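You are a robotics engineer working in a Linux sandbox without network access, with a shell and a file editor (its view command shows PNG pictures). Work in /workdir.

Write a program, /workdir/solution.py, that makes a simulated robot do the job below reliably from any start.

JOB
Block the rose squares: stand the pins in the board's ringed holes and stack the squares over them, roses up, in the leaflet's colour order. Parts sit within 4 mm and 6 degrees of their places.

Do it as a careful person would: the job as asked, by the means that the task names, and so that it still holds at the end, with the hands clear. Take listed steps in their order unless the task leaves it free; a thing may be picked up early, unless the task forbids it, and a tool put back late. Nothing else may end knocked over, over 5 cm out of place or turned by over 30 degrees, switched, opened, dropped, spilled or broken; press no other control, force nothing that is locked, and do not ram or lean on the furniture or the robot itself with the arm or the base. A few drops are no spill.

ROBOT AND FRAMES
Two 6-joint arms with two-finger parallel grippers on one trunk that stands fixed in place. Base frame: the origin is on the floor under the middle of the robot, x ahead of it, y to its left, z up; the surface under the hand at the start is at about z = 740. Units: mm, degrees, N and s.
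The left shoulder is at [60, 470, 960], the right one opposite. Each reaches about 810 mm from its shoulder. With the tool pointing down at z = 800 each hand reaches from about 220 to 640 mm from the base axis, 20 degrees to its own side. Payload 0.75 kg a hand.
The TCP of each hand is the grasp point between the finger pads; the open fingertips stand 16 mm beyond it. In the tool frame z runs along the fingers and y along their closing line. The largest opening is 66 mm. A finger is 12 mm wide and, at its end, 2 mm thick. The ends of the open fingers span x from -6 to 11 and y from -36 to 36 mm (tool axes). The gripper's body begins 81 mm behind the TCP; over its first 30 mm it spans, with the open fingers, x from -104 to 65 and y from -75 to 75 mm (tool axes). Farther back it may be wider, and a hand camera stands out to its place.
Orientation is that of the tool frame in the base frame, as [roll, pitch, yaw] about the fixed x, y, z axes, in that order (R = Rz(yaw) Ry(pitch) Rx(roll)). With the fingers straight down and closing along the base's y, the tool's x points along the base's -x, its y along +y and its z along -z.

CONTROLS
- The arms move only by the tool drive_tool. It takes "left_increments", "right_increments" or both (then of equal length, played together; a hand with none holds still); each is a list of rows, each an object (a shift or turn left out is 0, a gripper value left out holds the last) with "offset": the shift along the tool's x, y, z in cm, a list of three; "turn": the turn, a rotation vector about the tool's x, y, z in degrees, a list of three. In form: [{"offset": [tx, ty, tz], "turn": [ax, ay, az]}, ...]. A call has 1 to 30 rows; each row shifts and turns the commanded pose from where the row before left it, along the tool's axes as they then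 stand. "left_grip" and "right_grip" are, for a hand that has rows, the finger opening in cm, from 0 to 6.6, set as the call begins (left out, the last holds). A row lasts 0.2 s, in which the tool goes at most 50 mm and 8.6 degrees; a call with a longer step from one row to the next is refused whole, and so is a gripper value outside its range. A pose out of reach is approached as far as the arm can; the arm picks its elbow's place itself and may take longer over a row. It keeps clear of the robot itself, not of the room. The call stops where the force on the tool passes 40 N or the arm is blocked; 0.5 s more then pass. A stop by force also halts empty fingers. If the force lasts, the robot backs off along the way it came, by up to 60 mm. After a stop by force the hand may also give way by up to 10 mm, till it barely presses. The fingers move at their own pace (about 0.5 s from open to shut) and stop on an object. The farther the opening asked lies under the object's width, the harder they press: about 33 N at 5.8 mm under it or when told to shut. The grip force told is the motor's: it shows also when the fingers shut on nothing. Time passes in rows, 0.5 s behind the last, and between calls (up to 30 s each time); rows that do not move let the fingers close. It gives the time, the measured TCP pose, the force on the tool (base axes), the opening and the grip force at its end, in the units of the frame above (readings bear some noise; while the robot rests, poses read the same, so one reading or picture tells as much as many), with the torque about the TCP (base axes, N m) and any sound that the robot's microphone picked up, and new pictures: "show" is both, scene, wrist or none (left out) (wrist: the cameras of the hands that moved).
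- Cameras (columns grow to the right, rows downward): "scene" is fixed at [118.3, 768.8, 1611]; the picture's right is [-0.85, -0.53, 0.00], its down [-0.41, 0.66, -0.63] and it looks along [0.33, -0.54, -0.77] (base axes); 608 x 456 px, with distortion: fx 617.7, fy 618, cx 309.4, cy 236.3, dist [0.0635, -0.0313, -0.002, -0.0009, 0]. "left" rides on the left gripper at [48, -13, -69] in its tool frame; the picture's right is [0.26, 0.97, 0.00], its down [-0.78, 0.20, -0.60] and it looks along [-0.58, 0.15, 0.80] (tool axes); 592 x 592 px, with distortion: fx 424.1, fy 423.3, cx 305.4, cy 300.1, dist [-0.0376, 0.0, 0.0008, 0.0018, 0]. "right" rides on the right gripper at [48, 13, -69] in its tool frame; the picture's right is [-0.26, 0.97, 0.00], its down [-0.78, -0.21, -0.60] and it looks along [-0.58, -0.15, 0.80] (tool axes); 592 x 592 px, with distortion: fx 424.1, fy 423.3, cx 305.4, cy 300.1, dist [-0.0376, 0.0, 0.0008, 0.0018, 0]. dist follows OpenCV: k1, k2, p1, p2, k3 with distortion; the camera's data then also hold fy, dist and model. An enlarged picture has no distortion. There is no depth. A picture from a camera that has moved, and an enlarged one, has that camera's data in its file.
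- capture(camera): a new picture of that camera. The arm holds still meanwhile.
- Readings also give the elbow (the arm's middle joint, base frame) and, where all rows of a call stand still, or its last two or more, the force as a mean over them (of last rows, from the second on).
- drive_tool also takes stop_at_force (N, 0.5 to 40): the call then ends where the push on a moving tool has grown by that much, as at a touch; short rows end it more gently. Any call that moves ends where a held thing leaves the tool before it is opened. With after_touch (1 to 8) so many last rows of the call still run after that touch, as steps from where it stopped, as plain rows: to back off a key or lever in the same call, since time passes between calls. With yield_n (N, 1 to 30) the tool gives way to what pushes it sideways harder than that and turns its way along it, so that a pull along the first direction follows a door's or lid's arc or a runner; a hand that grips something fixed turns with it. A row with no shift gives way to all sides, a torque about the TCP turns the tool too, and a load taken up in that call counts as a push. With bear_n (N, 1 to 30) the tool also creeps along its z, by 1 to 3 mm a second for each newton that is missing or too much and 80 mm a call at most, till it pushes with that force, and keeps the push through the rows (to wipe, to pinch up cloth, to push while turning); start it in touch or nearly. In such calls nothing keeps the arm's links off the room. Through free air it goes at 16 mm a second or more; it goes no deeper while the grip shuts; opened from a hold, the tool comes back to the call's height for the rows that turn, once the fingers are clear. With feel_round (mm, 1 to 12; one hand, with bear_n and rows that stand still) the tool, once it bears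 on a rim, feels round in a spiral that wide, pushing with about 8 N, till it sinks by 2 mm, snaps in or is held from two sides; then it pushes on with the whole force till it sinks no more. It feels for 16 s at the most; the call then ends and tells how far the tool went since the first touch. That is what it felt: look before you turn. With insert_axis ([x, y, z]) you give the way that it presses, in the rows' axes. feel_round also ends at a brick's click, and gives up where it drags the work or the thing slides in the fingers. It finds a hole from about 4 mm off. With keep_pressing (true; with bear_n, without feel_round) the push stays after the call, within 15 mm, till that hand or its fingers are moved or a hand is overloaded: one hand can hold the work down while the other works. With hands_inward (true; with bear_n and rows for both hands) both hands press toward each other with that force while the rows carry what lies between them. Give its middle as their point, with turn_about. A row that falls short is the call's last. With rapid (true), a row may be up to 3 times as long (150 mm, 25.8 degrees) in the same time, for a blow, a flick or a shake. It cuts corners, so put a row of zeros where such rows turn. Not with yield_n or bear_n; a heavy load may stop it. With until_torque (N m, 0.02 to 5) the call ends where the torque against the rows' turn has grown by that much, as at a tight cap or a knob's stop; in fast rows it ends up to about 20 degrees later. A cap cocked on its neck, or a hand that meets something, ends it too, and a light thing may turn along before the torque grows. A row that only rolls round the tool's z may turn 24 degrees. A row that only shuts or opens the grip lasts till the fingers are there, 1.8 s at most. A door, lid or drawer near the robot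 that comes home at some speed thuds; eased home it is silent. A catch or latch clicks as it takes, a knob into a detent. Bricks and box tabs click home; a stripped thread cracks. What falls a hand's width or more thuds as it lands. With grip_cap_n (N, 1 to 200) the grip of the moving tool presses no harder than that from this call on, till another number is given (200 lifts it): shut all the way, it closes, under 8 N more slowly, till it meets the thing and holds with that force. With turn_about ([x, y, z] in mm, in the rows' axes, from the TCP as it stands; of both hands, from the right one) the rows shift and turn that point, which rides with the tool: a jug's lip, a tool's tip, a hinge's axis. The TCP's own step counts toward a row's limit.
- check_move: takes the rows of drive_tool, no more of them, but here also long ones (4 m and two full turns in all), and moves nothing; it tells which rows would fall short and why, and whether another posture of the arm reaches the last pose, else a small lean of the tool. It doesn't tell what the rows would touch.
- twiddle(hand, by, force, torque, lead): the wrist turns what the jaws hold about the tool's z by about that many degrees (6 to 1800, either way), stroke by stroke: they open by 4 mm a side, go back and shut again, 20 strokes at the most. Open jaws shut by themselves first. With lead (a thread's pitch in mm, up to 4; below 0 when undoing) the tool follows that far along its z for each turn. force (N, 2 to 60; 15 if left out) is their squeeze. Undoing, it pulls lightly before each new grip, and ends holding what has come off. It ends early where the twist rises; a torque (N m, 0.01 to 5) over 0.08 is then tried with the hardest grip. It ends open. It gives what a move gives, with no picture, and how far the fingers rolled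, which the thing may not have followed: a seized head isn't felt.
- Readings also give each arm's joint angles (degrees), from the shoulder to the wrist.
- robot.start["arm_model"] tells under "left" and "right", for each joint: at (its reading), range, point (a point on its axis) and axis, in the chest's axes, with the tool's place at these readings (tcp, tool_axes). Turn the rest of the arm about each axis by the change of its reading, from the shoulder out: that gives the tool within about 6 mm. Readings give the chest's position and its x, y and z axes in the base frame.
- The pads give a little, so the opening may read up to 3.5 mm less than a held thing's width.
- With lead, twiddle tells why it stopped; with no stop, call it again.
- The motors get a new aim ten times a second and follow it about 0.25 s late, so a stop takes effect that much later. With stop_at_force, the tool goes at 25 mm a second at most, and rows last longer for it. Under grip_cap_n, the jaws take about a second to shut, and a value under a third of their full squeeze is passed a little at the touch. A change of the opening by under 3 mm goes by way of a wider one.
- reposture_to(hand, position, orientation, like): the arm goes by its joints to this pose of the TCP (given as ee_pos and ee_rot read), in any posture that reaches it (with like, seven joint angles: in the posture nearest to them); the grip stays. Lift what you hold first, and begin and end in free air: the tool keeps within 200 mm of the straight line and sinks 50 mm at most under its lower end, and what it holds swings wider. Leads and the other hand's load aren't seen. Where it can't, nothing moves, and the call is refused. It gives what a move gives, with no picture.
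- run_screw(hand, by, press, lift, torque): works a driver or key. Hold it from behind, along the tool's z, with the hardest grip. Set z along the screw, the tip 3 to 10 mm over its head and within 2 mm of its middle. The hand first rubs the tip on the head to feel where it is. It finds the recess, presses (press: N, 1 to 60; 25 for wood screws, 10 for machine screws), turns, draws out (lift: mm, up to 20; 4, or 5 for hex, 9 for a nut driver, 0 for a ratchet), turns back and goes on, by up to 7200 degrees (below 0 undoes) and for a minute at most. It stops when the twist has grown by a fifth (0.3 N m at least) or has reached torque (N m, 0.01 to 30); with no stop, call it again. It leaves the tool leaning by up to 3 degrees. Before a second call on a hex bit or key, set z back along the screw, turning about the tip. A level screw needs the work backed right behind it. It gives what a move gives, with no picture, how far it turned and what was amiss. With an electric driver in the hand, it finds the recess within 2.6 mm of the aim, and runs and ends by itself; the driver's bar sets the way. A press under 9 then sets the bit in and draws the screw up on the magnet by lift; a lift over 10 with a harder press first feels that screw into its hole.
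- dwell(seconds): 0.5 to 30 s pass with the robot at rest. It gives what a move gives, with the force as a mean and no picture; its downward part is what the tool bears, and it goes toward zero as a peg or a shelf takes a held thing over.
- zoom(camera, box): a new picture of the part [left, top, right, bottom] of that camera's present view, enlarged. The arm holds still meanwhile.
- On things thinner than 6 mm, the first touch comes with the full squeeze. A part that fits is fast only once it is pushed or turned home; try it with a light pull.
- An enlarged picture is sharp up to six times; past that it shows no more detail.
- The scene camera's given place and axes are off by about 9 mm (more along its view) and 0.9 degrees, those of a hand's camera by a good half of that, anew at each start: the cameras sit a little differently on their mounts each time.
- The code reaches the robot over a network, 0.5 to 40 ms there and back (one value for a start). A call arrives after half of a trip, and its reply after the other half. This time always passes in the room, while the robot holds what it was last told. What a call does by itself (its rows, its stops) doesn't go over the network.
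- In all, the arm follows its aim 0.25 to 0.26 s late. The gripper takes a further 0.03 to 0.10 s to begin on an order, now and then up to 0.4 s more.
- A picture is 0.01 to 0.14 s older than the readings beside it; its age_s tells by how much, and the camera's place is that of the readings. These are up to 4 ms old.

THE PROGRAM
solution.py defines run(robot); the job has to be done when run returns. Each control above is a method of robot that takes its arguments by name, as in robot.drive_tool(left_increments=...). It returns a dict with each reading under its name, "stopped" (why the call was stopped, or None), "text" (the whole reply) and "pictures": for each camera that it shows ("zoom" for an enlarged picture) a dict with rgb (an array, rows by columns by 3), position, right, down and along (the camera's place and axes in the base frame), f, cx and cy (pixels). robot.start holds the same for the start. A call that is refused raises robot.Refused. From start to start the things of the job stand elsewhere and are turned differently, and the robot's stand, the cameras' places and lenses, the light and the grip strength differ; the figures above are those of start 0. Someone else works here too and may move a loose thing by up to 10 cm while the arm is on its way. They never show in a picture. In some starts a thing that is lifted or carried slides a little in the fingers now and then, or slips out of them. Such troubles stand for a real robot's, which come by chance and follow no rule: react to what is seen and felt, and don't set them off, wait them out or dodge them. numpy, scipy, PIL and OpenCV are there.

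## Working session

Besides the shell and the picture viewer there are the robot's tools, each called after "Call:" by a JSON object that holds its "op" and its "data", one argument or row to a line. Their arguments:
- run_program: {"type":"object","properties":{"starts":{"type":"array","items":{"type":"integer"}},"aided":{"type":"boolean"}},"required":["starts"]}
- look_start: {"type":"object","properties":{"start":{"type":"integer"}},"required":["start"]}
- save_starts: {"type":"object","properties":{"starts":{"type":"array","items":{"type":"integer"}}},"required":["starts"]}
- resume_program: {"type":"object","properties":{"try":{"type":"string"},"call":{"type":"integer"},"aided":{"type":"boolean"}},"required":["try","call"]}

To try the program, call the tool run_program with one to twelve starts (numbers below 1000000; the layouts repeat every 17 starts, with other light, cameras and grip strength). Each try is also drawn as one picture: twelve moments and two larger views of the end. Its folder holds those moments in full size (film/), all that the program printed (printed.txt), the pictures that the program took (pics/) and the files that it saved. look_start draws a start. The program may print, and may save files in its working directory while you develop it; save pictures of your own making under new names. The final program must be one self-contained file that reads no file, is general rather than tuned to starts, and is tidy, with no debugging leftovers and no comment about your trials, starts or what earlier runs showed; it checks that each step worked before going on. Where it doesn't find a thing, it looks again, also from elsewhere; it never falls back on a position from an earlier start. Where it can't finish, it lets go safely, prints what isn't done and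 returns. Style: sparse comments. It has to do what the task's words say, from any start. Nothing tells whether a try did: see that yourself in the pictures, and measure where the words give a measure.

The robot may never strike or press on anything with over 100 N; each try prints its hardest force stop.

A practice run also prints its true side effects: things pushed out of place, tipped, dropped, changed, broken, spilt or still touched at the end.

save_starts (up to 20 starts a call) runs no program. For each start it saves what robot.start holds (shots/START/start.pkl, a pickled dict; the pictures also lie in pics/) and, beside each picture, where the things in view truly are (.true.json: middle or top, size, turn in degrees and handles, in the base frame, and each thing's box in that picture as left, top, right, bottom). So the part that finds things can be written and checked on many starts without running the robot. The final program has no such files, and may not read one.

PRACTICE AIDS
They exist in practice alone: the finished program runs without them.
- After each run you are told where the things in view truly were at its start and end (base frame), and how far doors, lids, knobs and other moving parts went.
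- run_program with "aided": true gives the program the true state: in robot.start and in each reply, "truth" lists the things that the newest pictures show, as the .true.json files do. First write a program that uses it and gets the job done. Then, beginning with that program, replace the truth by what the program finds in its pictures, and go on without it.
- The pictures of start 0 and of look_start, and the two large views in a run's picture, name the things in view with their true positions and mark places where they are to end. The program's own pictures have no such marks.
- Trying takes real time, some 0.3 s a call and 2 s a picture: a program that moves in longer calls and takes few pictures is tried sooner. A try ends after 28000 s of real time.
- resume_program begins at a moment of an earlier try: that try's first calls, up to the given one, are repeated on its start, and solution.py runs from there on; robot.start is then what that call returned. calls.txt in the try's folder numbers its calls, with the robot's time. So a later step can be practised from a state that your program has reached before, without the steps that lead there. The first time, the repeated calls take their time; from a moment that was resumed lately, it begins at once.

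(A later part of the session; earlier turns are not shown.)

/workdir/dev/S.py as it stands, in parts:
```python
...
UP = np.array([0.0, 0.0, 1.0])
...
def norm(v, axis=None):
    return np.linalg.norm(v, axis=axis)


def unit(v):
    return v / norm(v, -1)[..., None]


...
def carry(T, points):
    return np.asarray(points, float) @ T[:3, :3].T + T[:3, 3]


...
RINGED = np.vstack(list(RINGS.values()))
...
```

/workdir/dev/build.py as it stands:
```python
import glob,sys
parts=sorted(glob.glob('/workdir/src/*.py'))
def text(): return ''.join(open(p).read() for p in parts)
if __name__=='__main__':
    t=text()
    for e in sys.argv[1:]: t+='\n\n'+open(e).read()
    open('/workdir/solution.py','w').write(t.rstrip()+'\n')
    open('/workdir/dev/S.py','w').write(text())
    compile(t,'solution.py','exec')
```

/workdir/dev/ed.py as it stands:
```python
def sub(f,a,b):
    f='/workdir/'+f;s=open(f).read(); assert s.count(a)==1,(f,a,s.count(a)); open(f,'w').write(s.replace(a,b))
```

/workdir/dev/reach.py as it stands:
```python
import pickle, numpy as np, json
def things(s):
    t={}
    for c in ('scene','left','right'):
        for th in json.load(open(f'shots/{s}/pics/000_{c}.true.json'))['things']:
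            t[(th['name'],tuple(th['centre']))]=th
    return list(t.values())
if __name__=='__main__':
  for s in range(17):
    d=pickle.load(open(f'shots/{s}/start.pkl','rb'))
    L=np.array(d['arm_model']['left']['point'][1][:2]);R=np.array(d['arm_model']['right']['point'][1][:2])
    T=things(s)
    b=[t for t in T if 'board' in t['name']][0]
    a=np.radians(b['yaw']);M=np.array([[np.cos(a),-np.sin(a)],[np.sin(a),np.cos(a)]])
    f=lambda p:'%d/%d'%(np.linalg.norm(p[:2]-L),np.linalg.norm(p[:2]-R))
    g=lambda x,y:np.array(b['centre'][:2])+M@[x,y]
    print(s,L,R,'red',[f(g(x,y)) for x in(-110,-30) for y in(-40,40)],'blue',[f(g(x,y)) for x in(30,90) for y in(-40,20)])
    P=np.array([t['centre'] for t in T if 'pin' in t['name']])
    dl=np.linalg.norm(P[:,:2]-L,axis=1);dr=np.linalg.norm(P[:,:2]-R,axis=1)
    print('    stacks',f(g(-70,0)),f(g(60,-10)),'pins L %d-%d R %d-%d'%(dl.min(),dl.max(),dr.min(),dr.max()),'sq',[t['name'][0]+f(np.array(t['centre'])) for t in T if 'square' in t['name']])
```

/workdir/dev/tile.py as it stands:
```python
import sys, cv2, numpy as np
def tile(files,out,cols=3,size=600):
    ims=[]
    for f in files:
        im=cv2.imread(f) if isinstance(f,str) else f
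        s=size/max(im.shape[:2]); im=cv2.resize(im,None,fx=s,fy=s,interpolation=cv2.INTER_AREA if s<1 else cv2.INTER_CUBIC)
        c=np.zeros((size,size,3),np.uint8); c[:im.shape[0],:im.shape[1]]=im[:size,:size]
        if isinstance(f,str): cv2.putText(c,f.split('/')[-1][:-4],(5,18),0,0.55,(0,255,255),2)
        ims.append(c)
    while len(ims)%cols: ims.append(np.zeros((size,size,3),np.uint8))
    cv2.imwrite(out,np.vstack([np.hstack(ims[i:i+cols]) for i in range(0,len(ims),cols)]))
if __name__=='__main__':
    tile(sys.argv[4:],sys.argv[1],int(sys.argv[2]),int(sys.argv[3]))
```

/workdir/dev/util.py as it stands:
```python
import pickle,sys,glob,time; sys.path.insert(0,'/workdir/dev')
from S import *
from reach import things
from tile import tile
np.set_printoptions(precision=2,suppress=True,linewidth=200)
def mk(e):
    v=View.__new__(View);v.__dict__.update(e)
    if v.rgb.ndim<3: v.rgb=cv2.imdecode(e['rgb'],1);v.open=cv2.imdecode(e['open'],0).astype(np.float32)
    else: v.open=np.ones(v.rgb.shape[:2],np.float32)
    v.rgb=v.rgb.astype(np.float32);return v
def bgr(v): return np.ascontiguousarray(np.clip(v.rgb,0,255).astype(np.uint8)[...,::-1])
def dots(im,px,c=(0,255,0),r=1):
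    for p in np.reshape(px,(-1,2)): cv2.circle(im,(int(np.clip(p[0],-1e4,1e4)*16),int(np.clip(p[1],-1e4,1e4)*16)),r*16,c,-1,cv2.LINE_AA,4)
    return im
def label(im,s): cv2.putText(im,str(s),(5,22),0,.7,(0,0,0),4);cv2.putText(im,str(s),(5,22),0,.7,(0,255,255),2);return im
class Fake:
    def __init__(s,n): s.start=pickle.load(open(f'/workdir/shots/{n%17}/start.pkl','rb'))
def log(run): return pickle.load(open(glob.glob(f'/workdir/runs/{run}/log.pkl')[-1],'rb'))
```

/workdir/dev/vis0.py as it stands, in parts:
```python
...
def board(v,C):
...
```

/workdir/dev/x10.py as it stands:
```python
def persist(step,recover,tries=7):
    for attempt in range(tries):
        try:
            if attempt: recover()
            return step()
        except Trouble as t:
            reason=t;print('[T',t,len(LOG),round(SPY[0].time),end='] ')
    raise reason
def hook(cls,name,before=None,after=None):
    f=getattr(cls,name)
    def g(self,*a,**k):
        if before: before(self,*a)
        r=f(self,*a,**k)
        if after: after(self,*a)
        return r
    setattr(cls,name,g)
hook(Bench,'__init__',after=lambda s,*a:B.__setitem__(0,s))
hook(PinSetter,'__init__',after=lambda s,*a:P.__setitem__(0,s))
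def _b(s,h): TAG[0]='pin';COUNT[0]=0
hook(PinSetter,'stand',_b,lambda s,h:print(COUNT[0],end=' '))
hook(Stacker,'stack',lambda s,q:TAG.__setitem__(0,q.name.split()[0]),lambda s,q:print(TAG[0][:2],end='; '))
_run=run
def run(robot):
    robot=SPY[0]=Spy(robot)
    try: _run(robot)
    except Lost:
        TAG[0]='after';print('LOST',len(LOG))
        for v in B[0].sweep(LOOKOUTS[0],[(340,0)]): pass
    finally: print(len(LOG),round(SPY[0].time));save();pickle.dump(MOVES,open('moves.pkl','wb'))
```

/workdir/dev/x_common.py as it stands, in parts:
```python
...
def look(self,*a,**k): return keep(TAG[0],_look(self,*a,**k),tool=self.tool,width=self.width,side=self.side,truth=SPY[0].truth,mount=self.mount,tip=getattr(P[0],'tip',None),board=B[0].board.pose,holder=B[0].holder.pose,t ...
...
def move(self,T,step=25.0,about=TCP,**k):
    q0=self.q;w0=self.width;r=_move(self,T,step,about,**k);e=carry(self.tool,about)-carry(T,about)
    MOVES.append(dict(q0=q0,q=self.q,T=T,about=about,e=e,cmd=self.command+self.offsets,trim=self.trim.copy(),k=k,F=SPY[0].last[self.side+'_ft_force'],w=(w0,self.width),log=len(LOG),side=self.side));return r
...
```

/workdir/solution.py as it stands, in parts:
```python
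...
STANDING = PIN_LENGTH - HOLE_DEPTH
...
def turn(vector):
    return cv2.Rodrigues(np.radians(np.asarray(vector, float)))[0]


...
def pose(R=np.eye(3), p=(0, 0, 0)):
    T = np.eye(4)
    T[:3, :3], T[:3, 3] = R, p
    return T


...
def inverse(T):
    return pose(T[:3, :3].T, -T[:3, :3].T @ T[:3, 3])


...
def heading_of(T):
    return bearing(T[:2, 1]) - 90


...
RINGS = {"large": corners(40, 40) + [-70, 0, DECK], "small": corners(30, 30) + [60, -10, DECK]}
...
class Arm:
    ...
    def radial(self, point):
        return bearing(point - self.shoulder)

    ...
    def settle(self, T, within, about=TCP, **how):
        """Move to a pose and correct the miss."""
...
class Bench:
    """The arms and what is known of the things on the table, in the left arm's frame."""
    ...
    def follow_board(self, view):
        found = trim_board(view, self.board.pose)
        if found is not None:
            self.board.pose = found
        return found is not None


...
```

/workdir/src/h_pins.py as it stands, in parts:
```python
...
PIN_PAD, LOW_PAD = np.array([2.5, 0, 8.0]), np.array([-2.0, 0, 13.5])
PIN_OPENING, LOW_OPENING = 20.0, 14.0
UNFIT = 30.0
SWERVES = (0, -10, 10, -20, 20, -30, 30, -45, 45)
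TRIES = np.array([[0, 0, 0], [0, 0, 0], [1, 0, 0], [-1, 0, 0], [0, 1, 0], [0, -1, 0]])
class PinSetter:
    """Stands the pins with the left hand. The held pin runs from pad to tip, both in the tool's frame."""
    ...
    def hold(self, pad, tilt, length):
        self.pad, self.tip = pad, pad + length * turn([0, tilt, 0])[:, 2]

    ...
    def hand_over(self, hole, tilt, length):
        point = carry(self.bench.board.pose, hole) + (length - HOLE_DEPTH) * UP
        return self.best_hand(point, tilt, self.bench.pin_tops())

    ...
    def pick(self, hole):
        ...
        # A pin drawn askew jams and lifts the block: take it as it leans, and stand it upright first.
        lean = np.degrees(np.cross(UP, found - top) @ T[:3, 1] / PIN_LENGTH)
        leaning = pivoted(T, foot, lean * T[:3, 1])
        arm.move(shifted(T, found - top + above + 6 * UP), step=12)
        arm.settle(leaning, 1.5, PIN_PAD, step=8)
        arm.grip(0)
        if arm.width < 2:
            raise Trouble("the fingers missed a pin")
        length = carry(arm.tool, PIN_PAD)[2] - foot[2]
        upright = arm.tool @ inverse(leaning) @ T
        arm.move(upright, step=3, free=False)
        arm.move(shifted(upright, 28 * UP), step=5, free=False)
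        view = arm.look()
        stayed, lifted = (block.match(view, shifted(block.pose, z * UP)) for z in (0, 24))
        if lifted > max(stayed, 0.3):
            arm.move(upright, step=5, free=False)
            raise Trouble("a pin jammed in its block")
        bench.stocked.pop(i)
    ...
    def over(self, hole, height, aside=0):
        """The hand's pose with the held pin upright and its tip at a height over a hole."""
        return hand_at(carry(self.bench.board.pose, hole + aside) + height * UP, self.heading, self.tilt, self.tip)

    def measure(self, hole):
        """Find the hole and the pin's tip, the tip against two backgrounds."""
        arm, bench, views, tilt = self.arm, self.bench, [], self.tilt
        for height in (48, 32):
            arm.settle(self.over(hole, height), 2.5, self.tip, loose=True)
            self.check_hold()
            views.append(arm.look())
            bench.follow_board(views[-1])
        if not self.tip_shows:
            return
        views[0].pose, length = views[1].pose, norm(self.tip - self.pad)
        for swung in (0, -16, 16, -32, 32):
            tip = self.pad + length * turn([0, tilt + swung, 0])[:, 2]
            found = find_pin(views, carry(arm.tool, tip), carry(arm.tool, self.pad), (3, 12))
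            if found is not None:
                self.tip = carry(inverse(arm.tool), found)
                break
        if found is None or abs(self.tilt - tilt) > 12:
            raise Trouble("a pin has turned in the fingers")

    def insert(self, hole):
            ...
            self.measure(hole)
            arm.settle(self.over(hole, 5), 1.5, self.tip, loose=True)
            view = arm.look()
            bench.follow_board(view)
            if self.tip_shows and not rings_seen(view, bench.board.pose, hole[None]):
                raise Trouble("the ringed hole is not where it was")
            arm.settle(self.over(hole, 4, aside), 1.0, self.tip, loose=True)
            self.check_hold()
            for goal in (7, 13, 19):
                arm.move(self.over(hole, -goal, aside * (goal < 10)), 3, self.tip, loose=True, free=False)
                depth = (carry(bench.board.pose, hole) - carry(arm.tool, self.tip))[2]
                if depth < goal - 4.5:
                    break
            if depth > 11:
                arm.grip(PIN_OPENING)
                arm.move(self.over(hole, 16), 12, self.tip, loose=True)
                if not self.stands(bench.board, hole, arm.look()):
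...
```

```bash
cd /workdir/dev && cat > t_desc.py <<'E'
from util import *
for run,a,b in eval(sys.argv[1]):
    M=pickle.load(open(f'/workdir/runs/{run}/moves.pkl','rb'));L=log(run)
    for k,m in enumerate(M):
        if a<=m['log']<=b and m['k'].get('free') is False and m['k'].get('loose'):
            g=carry(m['T'],m['about']);r=unit(np.r_[g[:2]-[60,470],0]);t=np.cross(UP,r);p=M[k-1];e=L[m['log']-1];B=L[min(m['log'],len(L)-1)]['board']
            h=carry(B,RINGED);h=h[norm(h-g,1).argmin()]
            pre=carry(p['T'],p['about'])+p['e']-h;post=g+m['e']-h
            P=[t for t in e['truth'] if t['name']=='blocking pin' and t['centre'][2]>800]
            print(run,m['log'],'tip',m['about'].round(1),'pre r,t,z',np.round([pre@r,pre@t,pre[2]],1),'post',np.round([post@r,post@t,post[2]],1),'F',np.round(m['F']),'Bz %.1f'%B[2,3],[(t['centre'],t['tilt'],t['foot_top_z'][0]) for t in P],'myz %.1f'%carry(e['tool'],m['about'])[2], (carry(e['tool'],m['about'])-h)[:2].round(1))
E
python3 t_desc.py "[('039_start66',50,70),('039_start57',52,112)]"
```

```text
039_start66 53 tip [39.3  0.8 38. ] pre r,t,z [-0.5 -0.3  3.5] post [ 0.5  0.2 -1.8] F [ 8. -7. -0.] Bz 739.8 [([648.0, 12.0, 815.0], 2, 772.0)] myz 770.8 [ 0.4 -0.3]
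039_start66 56 tip [39.5 -0.1 34.9] pre r,t,z [0.  0.5 3.7] post [ 3.3 -0.1  0.1] F [-10.   7.   2.] Bz 739.8 [([648.0, 13.0, 812.0], 4, 770.0)] myz 769.9 [-0.4  0. ]
039_start66 59 tip [39.7 -0.1 34.8] pre r,t,z [-0.1 -1.4  3.6] post [ 3.3 -1.  -1.2] F [ 4. -3. -0.] Bz 739.8 [([648.0, 14.0, 813.0], 4, 770.0)] myz 770.3 [0.  0.3]
039_start66 62 tip [41.5 -0.7 30.4] pre r,t,z [0.  1.8 3.8] post [3.1 1.5 0.9] F [ 20. -11.  -3.] Bz 739.7 [([650.0, 13.0, 813.0], 6, 770.0)] myz 771.4 [0.6 0.1]
039_start66 65 tip [41.4 -0.2 32.2] pre r,t,z [0.5 0.9 3.5] post [4.5 0.  0.1] F [ 2. -1. -0.] Bz 739.8 [([649.0, 14.0, 811.0], 5, 768.0)] myz 768.7 [0.7 0.8]
039_start66 68 tip [41.7 -0.3 32. ] pre r,t,z [-1.5 -0.7  4.5] post [-0.4  0.1 -3.1] F [-9.  4.  2.] Bz 739.8 [([649.0, 15.0, 815.0], 5, 772.0)] myz 772.4 [0.3 1.7]
039_start66 68 tip [41.7 -0.3 32. ] pre r,t,z [-0.4  0.1 -3.1] post [  1.4  -1.1 -10.5] F [-7.  4. -0.] Bz 739.8 [([649.0, 15.0, 815.0], 5, 772.0)] myz 772.4 [0.3 1.7]
039_start66 68 tip [41.7 -0.3 32. ] pre r,t,z [  1.4  -1.1 -10.5] post [  2.   -0.9 -14.8] F [11. -5. -3.] Bz 739.8 [([649.0, 15.0, 815.0], 5, 772.0)] myz 772.4 [0.3 1.7]
039_start57 60 tip [34.2  0.2 36.6] pre r,t,z [ 0.6 -0.6  5.3] post [ 2.7 -0.5 -1. ] F [ 2. -1.  0.] Bz 740.1 [([657.0, 8.0, 813.0], 1, 771.0)] myz 770.5 [ 0. -1.]
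039_start57 63 tip [34.6 -0.1 34. ] pre r,t,z [ 0.1 -1.1  2.3] post [ 2.7 -1.   0.4] F [-1.  0. -0.] Bz 741.0 [([657.0, 9.0, 812.0], 2, 769.0)] myz 770.6 [0.1 0. ]
039_start57 66 tip [34.5  0.  35.2] pre r,t,z [ 1.3 -0.7  4.9] post [ 3.5 -0.3 -0.4] F [ 1. -1. -3.] Bz 740.6 [([656.0, 9.0, 813.0], 1, 770.0)] myz 770.8 [-0.6  0.1]
039_start57 69 tip [34.3 -0.2 34.7] pre r,t,z [-1.2  1.4  3.7] post [1.9 1.7 0.4] F [ 8. -1. -6.] Bz 740.6 [([657.0, 11.0, 811.0], 1, 768.0)] myz 769.2 [-0.2  1.7]
039_start57 72 tip [34.3  0.  35.4] pre r,t,z [0.7 1.2 4.4] post [ 2.  -0.1 -2.4] F [-9.  3.  4.] Bz 740.5 [([656.0, 10.0, 812.0], 1, 769.0)] myz 769.7 [-1.3  1. ]
039_start57 75 tip [35.5 -0.6 28.9] pre r,t,z [-1.8 -0.7  2.1] post [1.2 0.3 1.2] F [14. -8. -2.] Bz 740.2 [([658.0, 8.0, 813.0], 8, 770.0)] myz 772.0 [ 1.9 -2.4]
039_start57 79 tip [35.3 -0.4 32.7] pre r,t,z [ 0.1 -0.6  3.6] post [ 3.4 -1.  -0.1] F [ 20. -14.  -3.] Bz 740.3 [([658.0, 10.0, 813.0], 3, 770.0)] myz 770.6 [1.1 0.6]
039_start57 82 tip [34.8  0.4 33.4] pre r,t,z [-0.2  0.2  2.6] post [ 1.9 -0.3 -1. ] F [-7.  3.  1.] Bz 740.3 [([655.0, 11.0, 811.0], 2, 769.0)] myz 769.2 [-1.4  1.6]
039_start57 85 tip [36.  -0.4 29.1] pre r,t,z [ 0.3 -0.9  3.7] post [ 3.6 -0.6  1. ] F [ 15. -11.  -4.] Bz 740.1 [([659.0, 10.0, 813.0], 7, 771.0)] myz 771.8 [1.9 0.8]
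039_start57 88 tip [35.3 -0.2 33.5] pre r,t,z [-0.9  1.3  4.2] post [ 2.5  1.  -0.6] F [ 2. -2. -2.] Bz 740.2 [([656.0, 7.0, 814.0], 2, 771.0)] myz 770.9 [-0.2 -2.4]
039_start57 99 tip [36.7  0.  38.5] pre r,t,z [0.1 0.4 4.4] post [ 1.9  1.2 -0.4] F [ 6. -1. -0.] Bz 740.5 [([657.0, 9.0, 813.0], 1, 771.0)] myz 770.9 [0.7 0.1]
039_start57 102 tip [36.7 -0.  37.7] pre r,t,z [-0.5  0.8  5.4] post [-1.5 -0.1 -8.6] F [-5.  0. -1.] Bz 740.2 [([657.0, 8.0, 814.0], 1, 771.0)] myz 771.9 [-0.5 -0.8]
039_start57 102 tip [36.7 -0.  37.7] pre r,t,z [-1.5 -0.1 -8.6] post [ -0.1   0.  -11.6] F [ 5. -2. -6.] Bz 740.2 [([657.0, 8.0, 814.0], 1, 771.0)] myz 771.9 [-0.5 -0.8]
039_start57 102 tip [36.7 -0.  37.7] pre r,t,z [ -0.1   0.  -11.6] post [  0.4  -0.3 -15.8] F [-13.   5.   4.] Bz 740.2 [([657.0, 8.0, 814.0], 1, 771.0)] myz 771.9 [-0.5 -0.8]
039_start57 109 tip [39.2  0.2 48. ] pre r,t,z [0.4 0.2 4.3] post [ 1.6  0.7 -1.3] F [-16.  10.  -0.] Bz 740.0 [([652.0, 69.0, 815.0], 1, 773.0)] myz 770.5 [ 0.3 -1.4]
039_start57 112 tip [40.2  0.  45.4] pre r,t,z [0.6 0.2 5.5] post [ 0.9 -0.1 -5. ] F [-14.   8.  -0.] Bz 740.0 [([653.0, 70.0, 813.0], 2, 770.0)] myz 769.4 [ 0.1 -0.1]
039_start57 112 tip [40.2  0.  45.4] pre r,t,z [ 0.9 -0.1 -5. ] post [  0.8  -0.1 -11.5] F [ 6. -5. -3.] Bz 740.0 [([653.0, 70.0, 813.0], 2, 770.0)] myz 769.4 [ 0.1 -0.1]
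039_start57 112 tip [40.2  0.  45.4] pre r,t,z [  0.8  -0.1 -11.5] post [  0.5   0.2 -19. ] F [-6.  3. -1.] Bz 740.0 [([653.0, 70.0, 813.0], 2, 770.0)] myz 769.4 [ 0.1 -0.1]
```

```bash
cd /workdir && cat > /tmp/e5.py <<'E'
import sys; sys.path.insert(0,'/workdir/dev')
from ed import sub
sub('src/h_pins.py','''PIN_OPENING, LOW_OPENING = 20.0, 14.0
''','''PIN_OPENING, LOW_OPENING = 20.0, 14.0
GIVE = 1.4
''')
sub('src/h_pins.py','length = carry(arm.tool, PIN_PAD)[2] - foot[2]\n','length = carry(arm.tool, PIN_PAD)[2] - foot[2] - GIVE\n')
sub('src/h_pins.py','''                self.tip = carry(inverse(arm.tool), found)
                break
''','''                # The pictures leave the tip's depth open: a small miss is shared between length and lean.
                ray, miss = unit(found - views[1].eye), carry(arm.tool, self.tip) - found
                self.tip = carry(inverse(arm.tool), found + (norm(miss) < 4.5) * (miss @ ray) * ray)
                break
''')
sub('src/h_pins.py','for goal in (7, 13, 19):','for goal in (7, 13, 18):')
E
python3 /tmp/e5.py && cat > dev/x15.py <<'E'
RES=[]
def _run(robot):
    bench=Bench(robot);s=PinSetter(bench);arm=bench.left
    persist(bench.prepare,bench.clear_hands,4)
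    hole=sorted(RINGS['small'],key=lambda h:-norm(carry(bench.board.pose,h)-arm.shoulder))[0]
    bench.stocked=sorted(bench.stocked,key=lambda h:norm(carry(bench.holder.pose,h)-arm.shoulder))
    TAG[0]='pin';s.pick(hole)
    _,hand=s.hand_over(hole,s.tilt,norm(s.tip-s.pad));s.heading=heading_of(hand)
    arm.move(s.over(hole,STANDING+15),step=35,about=s.tip,loose=True)
    out=bench.board.pose[:3,:3].T@turn([0,0,arm.radial(carry(bench.board.pose,hole))])[:,0]
    for r in [-2,0,-3,-1,1,-4]*4:
        try:
            s.measure(hole)
            arm.settle(s.over(hole,5),1.5,s.tip,loose=True);bench.follow_board(arm.look())
            P=[t for t in robot.truth if t['name']=='blocking pin' and t['centre'][2]>800]
            dl=carry(arm.tool,s.tip)[2]-(bench.board.pose[2,3]-740)-((P[0]['centre'][2]+sum(P[0]['foot_top_z']))/3-42.5) if P else 0
            arm.settle(s.over(hole,4,r*out),1.0,s.tip,loose=True);D=[]
            pre=(carry(inverse(bench.board.pose),carry(arm.tool,s.tip))-hole)@out
            for goal in (7,13):
                arm.move(s.over(hole,-goal,r*out*(goal<10)),3,s.tip,loose=True,free=False)
                depth=(carry(bench.board.pose,hole)-carry(arm.tool,s.tip))[2];D.append(round(depth,1))
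                if depth<goal-4.5: break
            print('%d:%.1f t%d dl%.1f L%s %s'%(r,pre,s.tilt,dl,P and P[0]['tilt'],'/'.join(map(str,D))),end='; ')
            if depth<2.5: s.hold(s.pad,s.tilt,norm(s.tip-s.pad)-depth)
            arm.move(s.over(hole,12),6,s.tip,loose=True)
        except Trouble as t: print('T',t);break
E
python3 dev/build.py dev/x_common.py dev/x10.py >/dev/null && python3 - <<'E'
s=open('/workdir/solution.py').read()+'\n\n'+open('/workdir/dev/x15.py').read();open('/workdir/solution.py','w').write(s)
E
```

```text
(no output)
```

Call:
{"op": "run_program", "data": {
  "starts": [57,66,40],
  "aided": true
}}

```text
start 57: the program ran to its end; ended at 622 s after 506 calls; force stops 0; side effects: blocking pin1 is still touched; picture: runs/040_start57/film.png
truly, at the start (base frame, mm): blocking board middle [633.0, 98.0, 752.0], turned -88.0 degrees; blocking pin middle [388.0, 89.0, 789.0], turned -87.0 degrees; blocking pin middle [424.0, 91.0, 789.0], turned -87.0 degrees; blocking pin middle [390.0, 49.0, 789.0], turned -87.0 degrees; blocking pin middle [426.0, 51.0, 789.0], turned -87.0 degrees; large rose square middle [456.0, 240.0, 747.0], turned -29.0 degrees; large rose square middle [648.0, -191.0, 747.0], turned -19.0 degrees; large rose square middle [680.0, 309.0, 747.0], turned -18.0 degrees; large rose square middle [436.0, -146.0, 747.0], turned -1.0 degrees; blocking pin middle [392.0, 9.0, 789.0], turned -87.0 degrees; blocking pin middle [428.0, 11.0, 789.0], turned -87.0 degrees; blocking pin middle [394.0, -31.0, 789.0], turned -87.0 degrees; blocking pin middle [430.0, -29.0, 789.0], turned -87.0 degrees; small rose square middle [435.0, -336.0, 747.0], turned -147.0 degrees; small rose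 square middle [591.0, 451.0, 747.0], turned -174.0 degrees; small rose square middle [609.0, -338.0, 747.0], turned 92.0 degrees
truly, at the end (base frame, mm): blocking board middle [633.0, 98.0, 752.0], turned -88.0 degrees; blocking pin middle [655.0, 10.0, 820.0], turned -113.0 degrees; blocking pin middle [422.0, 92.0, 788.0], turned -87.0 degrees; blocking pin middle [389.0, 50.0, 789.0], turned -87.0 degrees; blocking pin middle [425.0, 52.0, 789.0], turned -87.0 degrees; large rose square middle [456.0, 240.0, 747.0], turned -29.0 degrees; large rose square middle [648.0, -191.0, 747.0], turned -19.0 degrees; large rose square middle [680.0, 309.0, 747.0], turned -18.0 degrees; large rose square middle [436.0, -146.0, 747.0], turned -1.0 degrees; blocking pin middle [428.0, 13.0, 788.0], turned -87.0 degrees; small rose square middle [435.0, -336.0, 747.0], turned -147.0 degrees; small rose square middle [591.0, 451.0, 747.0], turned -174.0 degrees; small rose square middle [609.0, -338.0, 747.0], turned 92.0 degrees; leaflet middle [873.0, 105.0, 873.0], turned -92.0 degrees; pin block middle [409.0, 32.0, 752.0], turned -87.0 degrees; mobile spiral middle [469.0, -498.0, 754.0], turned -90.0 degrees
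-2:-1.5 t51 dl-0.7 L3 -1.2; 0:-0.5 t50 dl-0.4 L2 -0.4; -3:-1.5 t50 dl-0.9 L2 0.8; -1:-0.7 t51 dl-0.6 L2 0.9; 1:1.8 t52 dl-1.3 L1 8.0/8.4; -4:-3.9 t52 dl-0.9 L3 7.7/11.8; -2:-1.5 t52 dl-0.7 L3 0.4; 0:-0.3 t52 dl-0.7 L3 8.8/12.4; -3:-2.5 t52 dl-0.7 L3 8.7/11.8; -1:-1.8 t52 dl-0.3 L4 2.8/10.8; 1:0.9 t52 dl-0.7 L3 5.3/14.2; -4:-3.9 t52 dl-0.9 L2 3.7/11.6; -2:-2.7 t52 dl-0.4 L3 2.5/7.5; 0:0.4 t52 dl-0.7 L2 2.9/10.3; -3:-2.1 t52 dl-0.8 L2 1.2; -1:-1.1 t53 dl-0.5 L3 2.2; 1:0.9 t54 dl0.1 L4 4.5/10.2; -4:-4.7 t54 dl0.2 L4 2.0; -2:-1.8 t55 dl1.0 L5 3.3/10.4; 0:0.2 t55 dl0.7 L5 -0.4; -3:-1.1 t55 dl0.7 L5 2.5; -1:-0.8 t57 dl1.3 L6 -1.7; 1:1.6 t56 dl0.6 L5 -0.5; -4:-3.3 t56 dl-0.5 L3 6.4/13.1; 93 622

start 66: the program ran to its end; ended at 512 s after 432 calls; force stops 0; side effects: blocking pin1 is still touched; picture: runs/040_start66/film.png
truly, at the start (base frame, mm): blocking board middle [644.0, 103.0, 752.0], turned -99.0 degrees; blocking pin middle [413.0, 171.0, 789.0], turned -86.0 degrees; blocking pin middle [449.0, 174.0, 789.0], turned -86.0 degrees; blocking pin middle [416.0, 132.0, 789.0], turned -86.0 degrees; blocking pin middle [452.0, 134.0, 789.0], turned -86.0 degrees; large rose square middle [461.0, 291.0, 747.0], turned -109.0 degrees; large rose square middle [667.0, -132.0, 747.0], turned -116.0 degrees; large rose square middle [654.0, 342.0, 747.0], turned -157.0 degrees; large rose square middle [487.0, -124.0, 747.0], turned 20.0 degrees; blocking pin middle [419.0, 92.0, 789.0], turned -86.0 degrees; blocking pin middle [455.0, 94.0, 789.0], turned -86.0 degrees; blocking pin middle [422.0, 52.0, 789.0], turned -86.0 degrees; blocking pin middle [458.0, 54.0, 789.0], turned -86.0 degrees; small rose square middle [428.0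, -266.0, 747.0], turned -59.0 degrees; small rose square middle [494.0, 479.0, 747.0], turned 84.0 degrees; small rose square middle [625.0, -292.0, 747.0], turned 5.0 degrees
truly, at the end (base frame, mm): blocking board middle [639.0, 106.0, 752.0], turned -101.0 degrees; blocking pin middle [641.0, 16.0, 818.0], turned -19.0 degrees; blocking pin middle [448.0, 175.0, 788.0], turned -86.0 degrees; blocking pin middle [417.0, 133.0, 788.0], turned -85.0 degrees; blocking pin middle [451.0, 135.0, 789.0], turned -85.0 degrees; large rose square middle [461.0, 291.0, 747.0], turned -109.0 degrees; large rose square middle [667.0, -132.0, 747.0], turned -116.0 degrees; large rose square middle [654.0, 342.0, 747.0], turned -157.0 degrees; large rose square middle [487.0, -124.0, 747.0], turned 20.0 degrees; blocking pin middle [420.0, 93.0, 788.0], turned -85.0 degrees; blocking pin middle [454.0, 95.0, 789.0], turned -85.0 degrees; blocking pin middle [423.0, 53.0, 788.0], turned -85.0 degrees; blocking pin middle [459.0, 56.0, 788.0], turned -85.0 degrees; small rose square middle [428.0, -266.0, 747.0], turned -59.0 degrees; small rose square middle [494.0, 479.0, 747.0], turned 84.0 degrees; small rose square middle [625.0, -292.0, 747.0], turned 5.0 degrees
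-2:-2.2 t51 dl0.1 L3 2.4; 0:-0.1 t53 dl0.9 L5 2.9/11.2; -3:-3.6 t54 dl-0.8 L2 1.1; -1:-1.0 t55 dl-0.7 L2 3.5/11.9; 1:1.5 t55 dl-0.4 L1 -0.4; -4:-3.6 t55 dl-0.8 L2 0.8; -2:-1.5 t55 dl-0.4 L2 4.5/14.4; 0:0.3 t55 dl-0.3 L3 5.4/13.3; -3:-2.7 t55 dl-0.3 L3 2.6/12.8; -1:-1.2 t55 dl-0.2 L3 5.2/12.8; 1:0.7 t55 dl-0.7 L2 7.4/11.6; -4:-3.7 t56 dl-0.7 L1 0.6; -2:-1.7 t56 dl-0.9 L2 2.5; 0:0.0 t57 dl-0.4 L3 7.1/12.3; -3:-2.6 t57 dl-0.2 L3 3.1/11.7; -1:-1.3 t57 dl0.0 L3 4.5/9.6; 1:1.3 t57 dl-0.1 L3 0.1; -4:-4.3 t57 dl-0.1 L3 0.6; -2:-1.8 t57 dl0.8 L5 -0.7; 0:-0.3 t57 dl0.7 L4 -0.5; -3:-2.3 t57 dl-0.3 L3 2.0; -1:-0.5 t58 dl0.6 L4 3.9/11.5; 1:1.0 t58 dl-0.2 L3 -0.3; -4:-3.7 t58 dl-0.1 L3 -0.2; 95 512

start 40: the program ran to its end; ended at 162 s after 133 calls; force stops 3, the hardest at 40 N; side effects: blocking pin1 is still touched; picture: runs/040_start40/film.png
truly, at the start (base frame, mm): blocking board middle [634.0, 97.0, 752.0], turned -88.0 degrees; blocking pin middle [388.0, 89.0, 789.0], turned -87.0 degrees; blocking pin middle [424.0, 90.0, 789.0], turned -87.0 degrees; blocking pin middle [390.0, 49.0, 789.0], turned -87.0 degrees; blocking pin middle [426.0, 50.0, 789.0], turned -87.0 degrees; large rose square middle [456.0, 240.0, 747.0], turned -29.0 degrees; large rose square middle [648.0, -191.0, 747.0], turned -19.0 degrees; large rose square middle [680.0, 309.0, 747.0], turned -18.0 degrees; large rose square middle [436.0, -146.0, 747.0], turned -1.0 degrees; blocking pin middle [392.0, 9.0, 789.0], turned -87.0 degrees; blocking pin middle [428.0, 11.0, 789.0], turned -87.0 degrees; blocking pin middle [394.0, -31.0, 789.0], turned -87.0 degrees; blocking pin middle [430.0, -29.0, 789.0], turned -87.0 degrees; small rose square middle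 [435.0, -336.0, 747.0], turned -147.0 degrees; small rose square middle [591.0, 450.0, 747.0], turned -174.0 degrees; small rose square middle [609.0, -338.0, 747.0], turned 92.0 degrees
truly, at the end (base frame, mm): blocking board middle [628.0, 100.0, 752.0], turned -90.0 degrees; blocking pin middle [644.0, 13.0, 797.0], turned -112.0 degrees; blocking pin middle [423.0, 92.0, 788.0], turned -88.0 degrees; large rose square middle [456.0, 240.0, 747.0], turned -29.0 degrees; large rose square middle [648.0, -191.0, 747.0], turned -19.0 degrees; large rose square middle [680.0, 309.0, 747.0], turned -18.0 degrees; small rose square middle [435.0, -336.0, 747.0], turned -147.0 degrees; small rose square middle [609.0, -338.0, 747.0], turned 92.0 degrees; leaflet middle [873.0, 105.0, 873.0], turned -92.0 degrees; mobile spiral middle [469.0, -498.0, 754.0], turned -90.0 degrees; mobile spiral middle [469.0, -432.0, 754.0], turned -90.0 degrees; mobile spiral middle [469.0, -564.0, 754.0], turned -90.0 degrees; mobile spiral middle [469.0, -630.0, 754.0], turned -90.0 degrees; mobile spiral middle [649.0, -498.0, 754.0], turned -90.0 degrees; mobile spiral middle [649.0, -432.0, 754.0], turned -90.0 degrees; mobile spiral middle [649.0, -564.0, 754.0], turned -90.0 degrees
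-2:-1.8 t55 dl-0.3 L4 5.1/11.0; 0:-0.7 t54 dl1.6 L6 -1.2; -3:-3.2 t54 dl1.0 L5 3.0/11.9; STOPPED drive_tool stopped in row 6 (left hand): the force  30 131 STOPPED drive_tool stopped in row 4 (left hand): the force  30 132 STOPPED drive_tool stopped in row 5 (left hand): the force  30 133 T the left hand did not get to its place
30 162
```

```bash
cd /workdir; ls; ls dev | head -100; md5sum solution.py dev/fallback3.py; wc -l src/*.py
```

```text
dev
pics
runs
shots
solution.py
src
start0
D2.pkl
D4.pkl
S.py
a1.py
a10.py
a11.py
a12.py
a13.py
a14.py
a15.py
a2.py
a3.py
a4.py
a5.py
a6.py
a7.py
a8.py
a9.py
base.py
build.py
c1.py
cal.pkl
cov.py
ed.py
ends.py
ends2.py
fallback1.py
fallback2.py
fallback3.py
kin.py
last.py
lay.py
len.pkl
m0.png
m1.png
m1.py
m2.png
mont.py
moved.py
p1.py
p10.py
p11.py
p2.py
p3.py
p4.py
p5.py
p6.py
p7.py
p8.py
p9.py
plot.py
pre.pkl
reach.py
shape.py
show.py
t.png
t1.png
t2.png
t_bm.py
t_board.py
t_cal.py
t_cal2.py
t_cal3.py
t_desc.py
t_face.py
t_few.py
t_few2.py
t_len.py
t_loose.py
t_match.py
t_mv.py
t_mv2.py
t_pins.py
t_pre.py
t_pre2.py
t_pre3.py
t_pre4.py
t_same.py
t_seek.py
t_spot.py
t_stuck.py
t_stuck2.py
t_tip.py
tile.py
tr.py
util.py
v1.py
v10.py
v11.py
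v12.py
v2.py
v3.py
v4.py
v5.py
v6.py
v7.py
v8.py
v9.py
vis0.py
x1.py
529f74b2e13d6a7cebfa9e8e36b8762b  solution.py
a2073ec524de1e679c786e306d510819  dev/fallback3.py
  123 src/a_geom.py
   76 src/b_cam.py
  216 src/c_things.py
   90 src/d_board.py
  122 src/d_pinview.py
   73 src/e_hand.py
  281 src/f_arm.py
  176 src/g_job.py
  299 src/h_pins.py
  395 src/i_squares.py
   36 src/j_run.py
 1887 total
```

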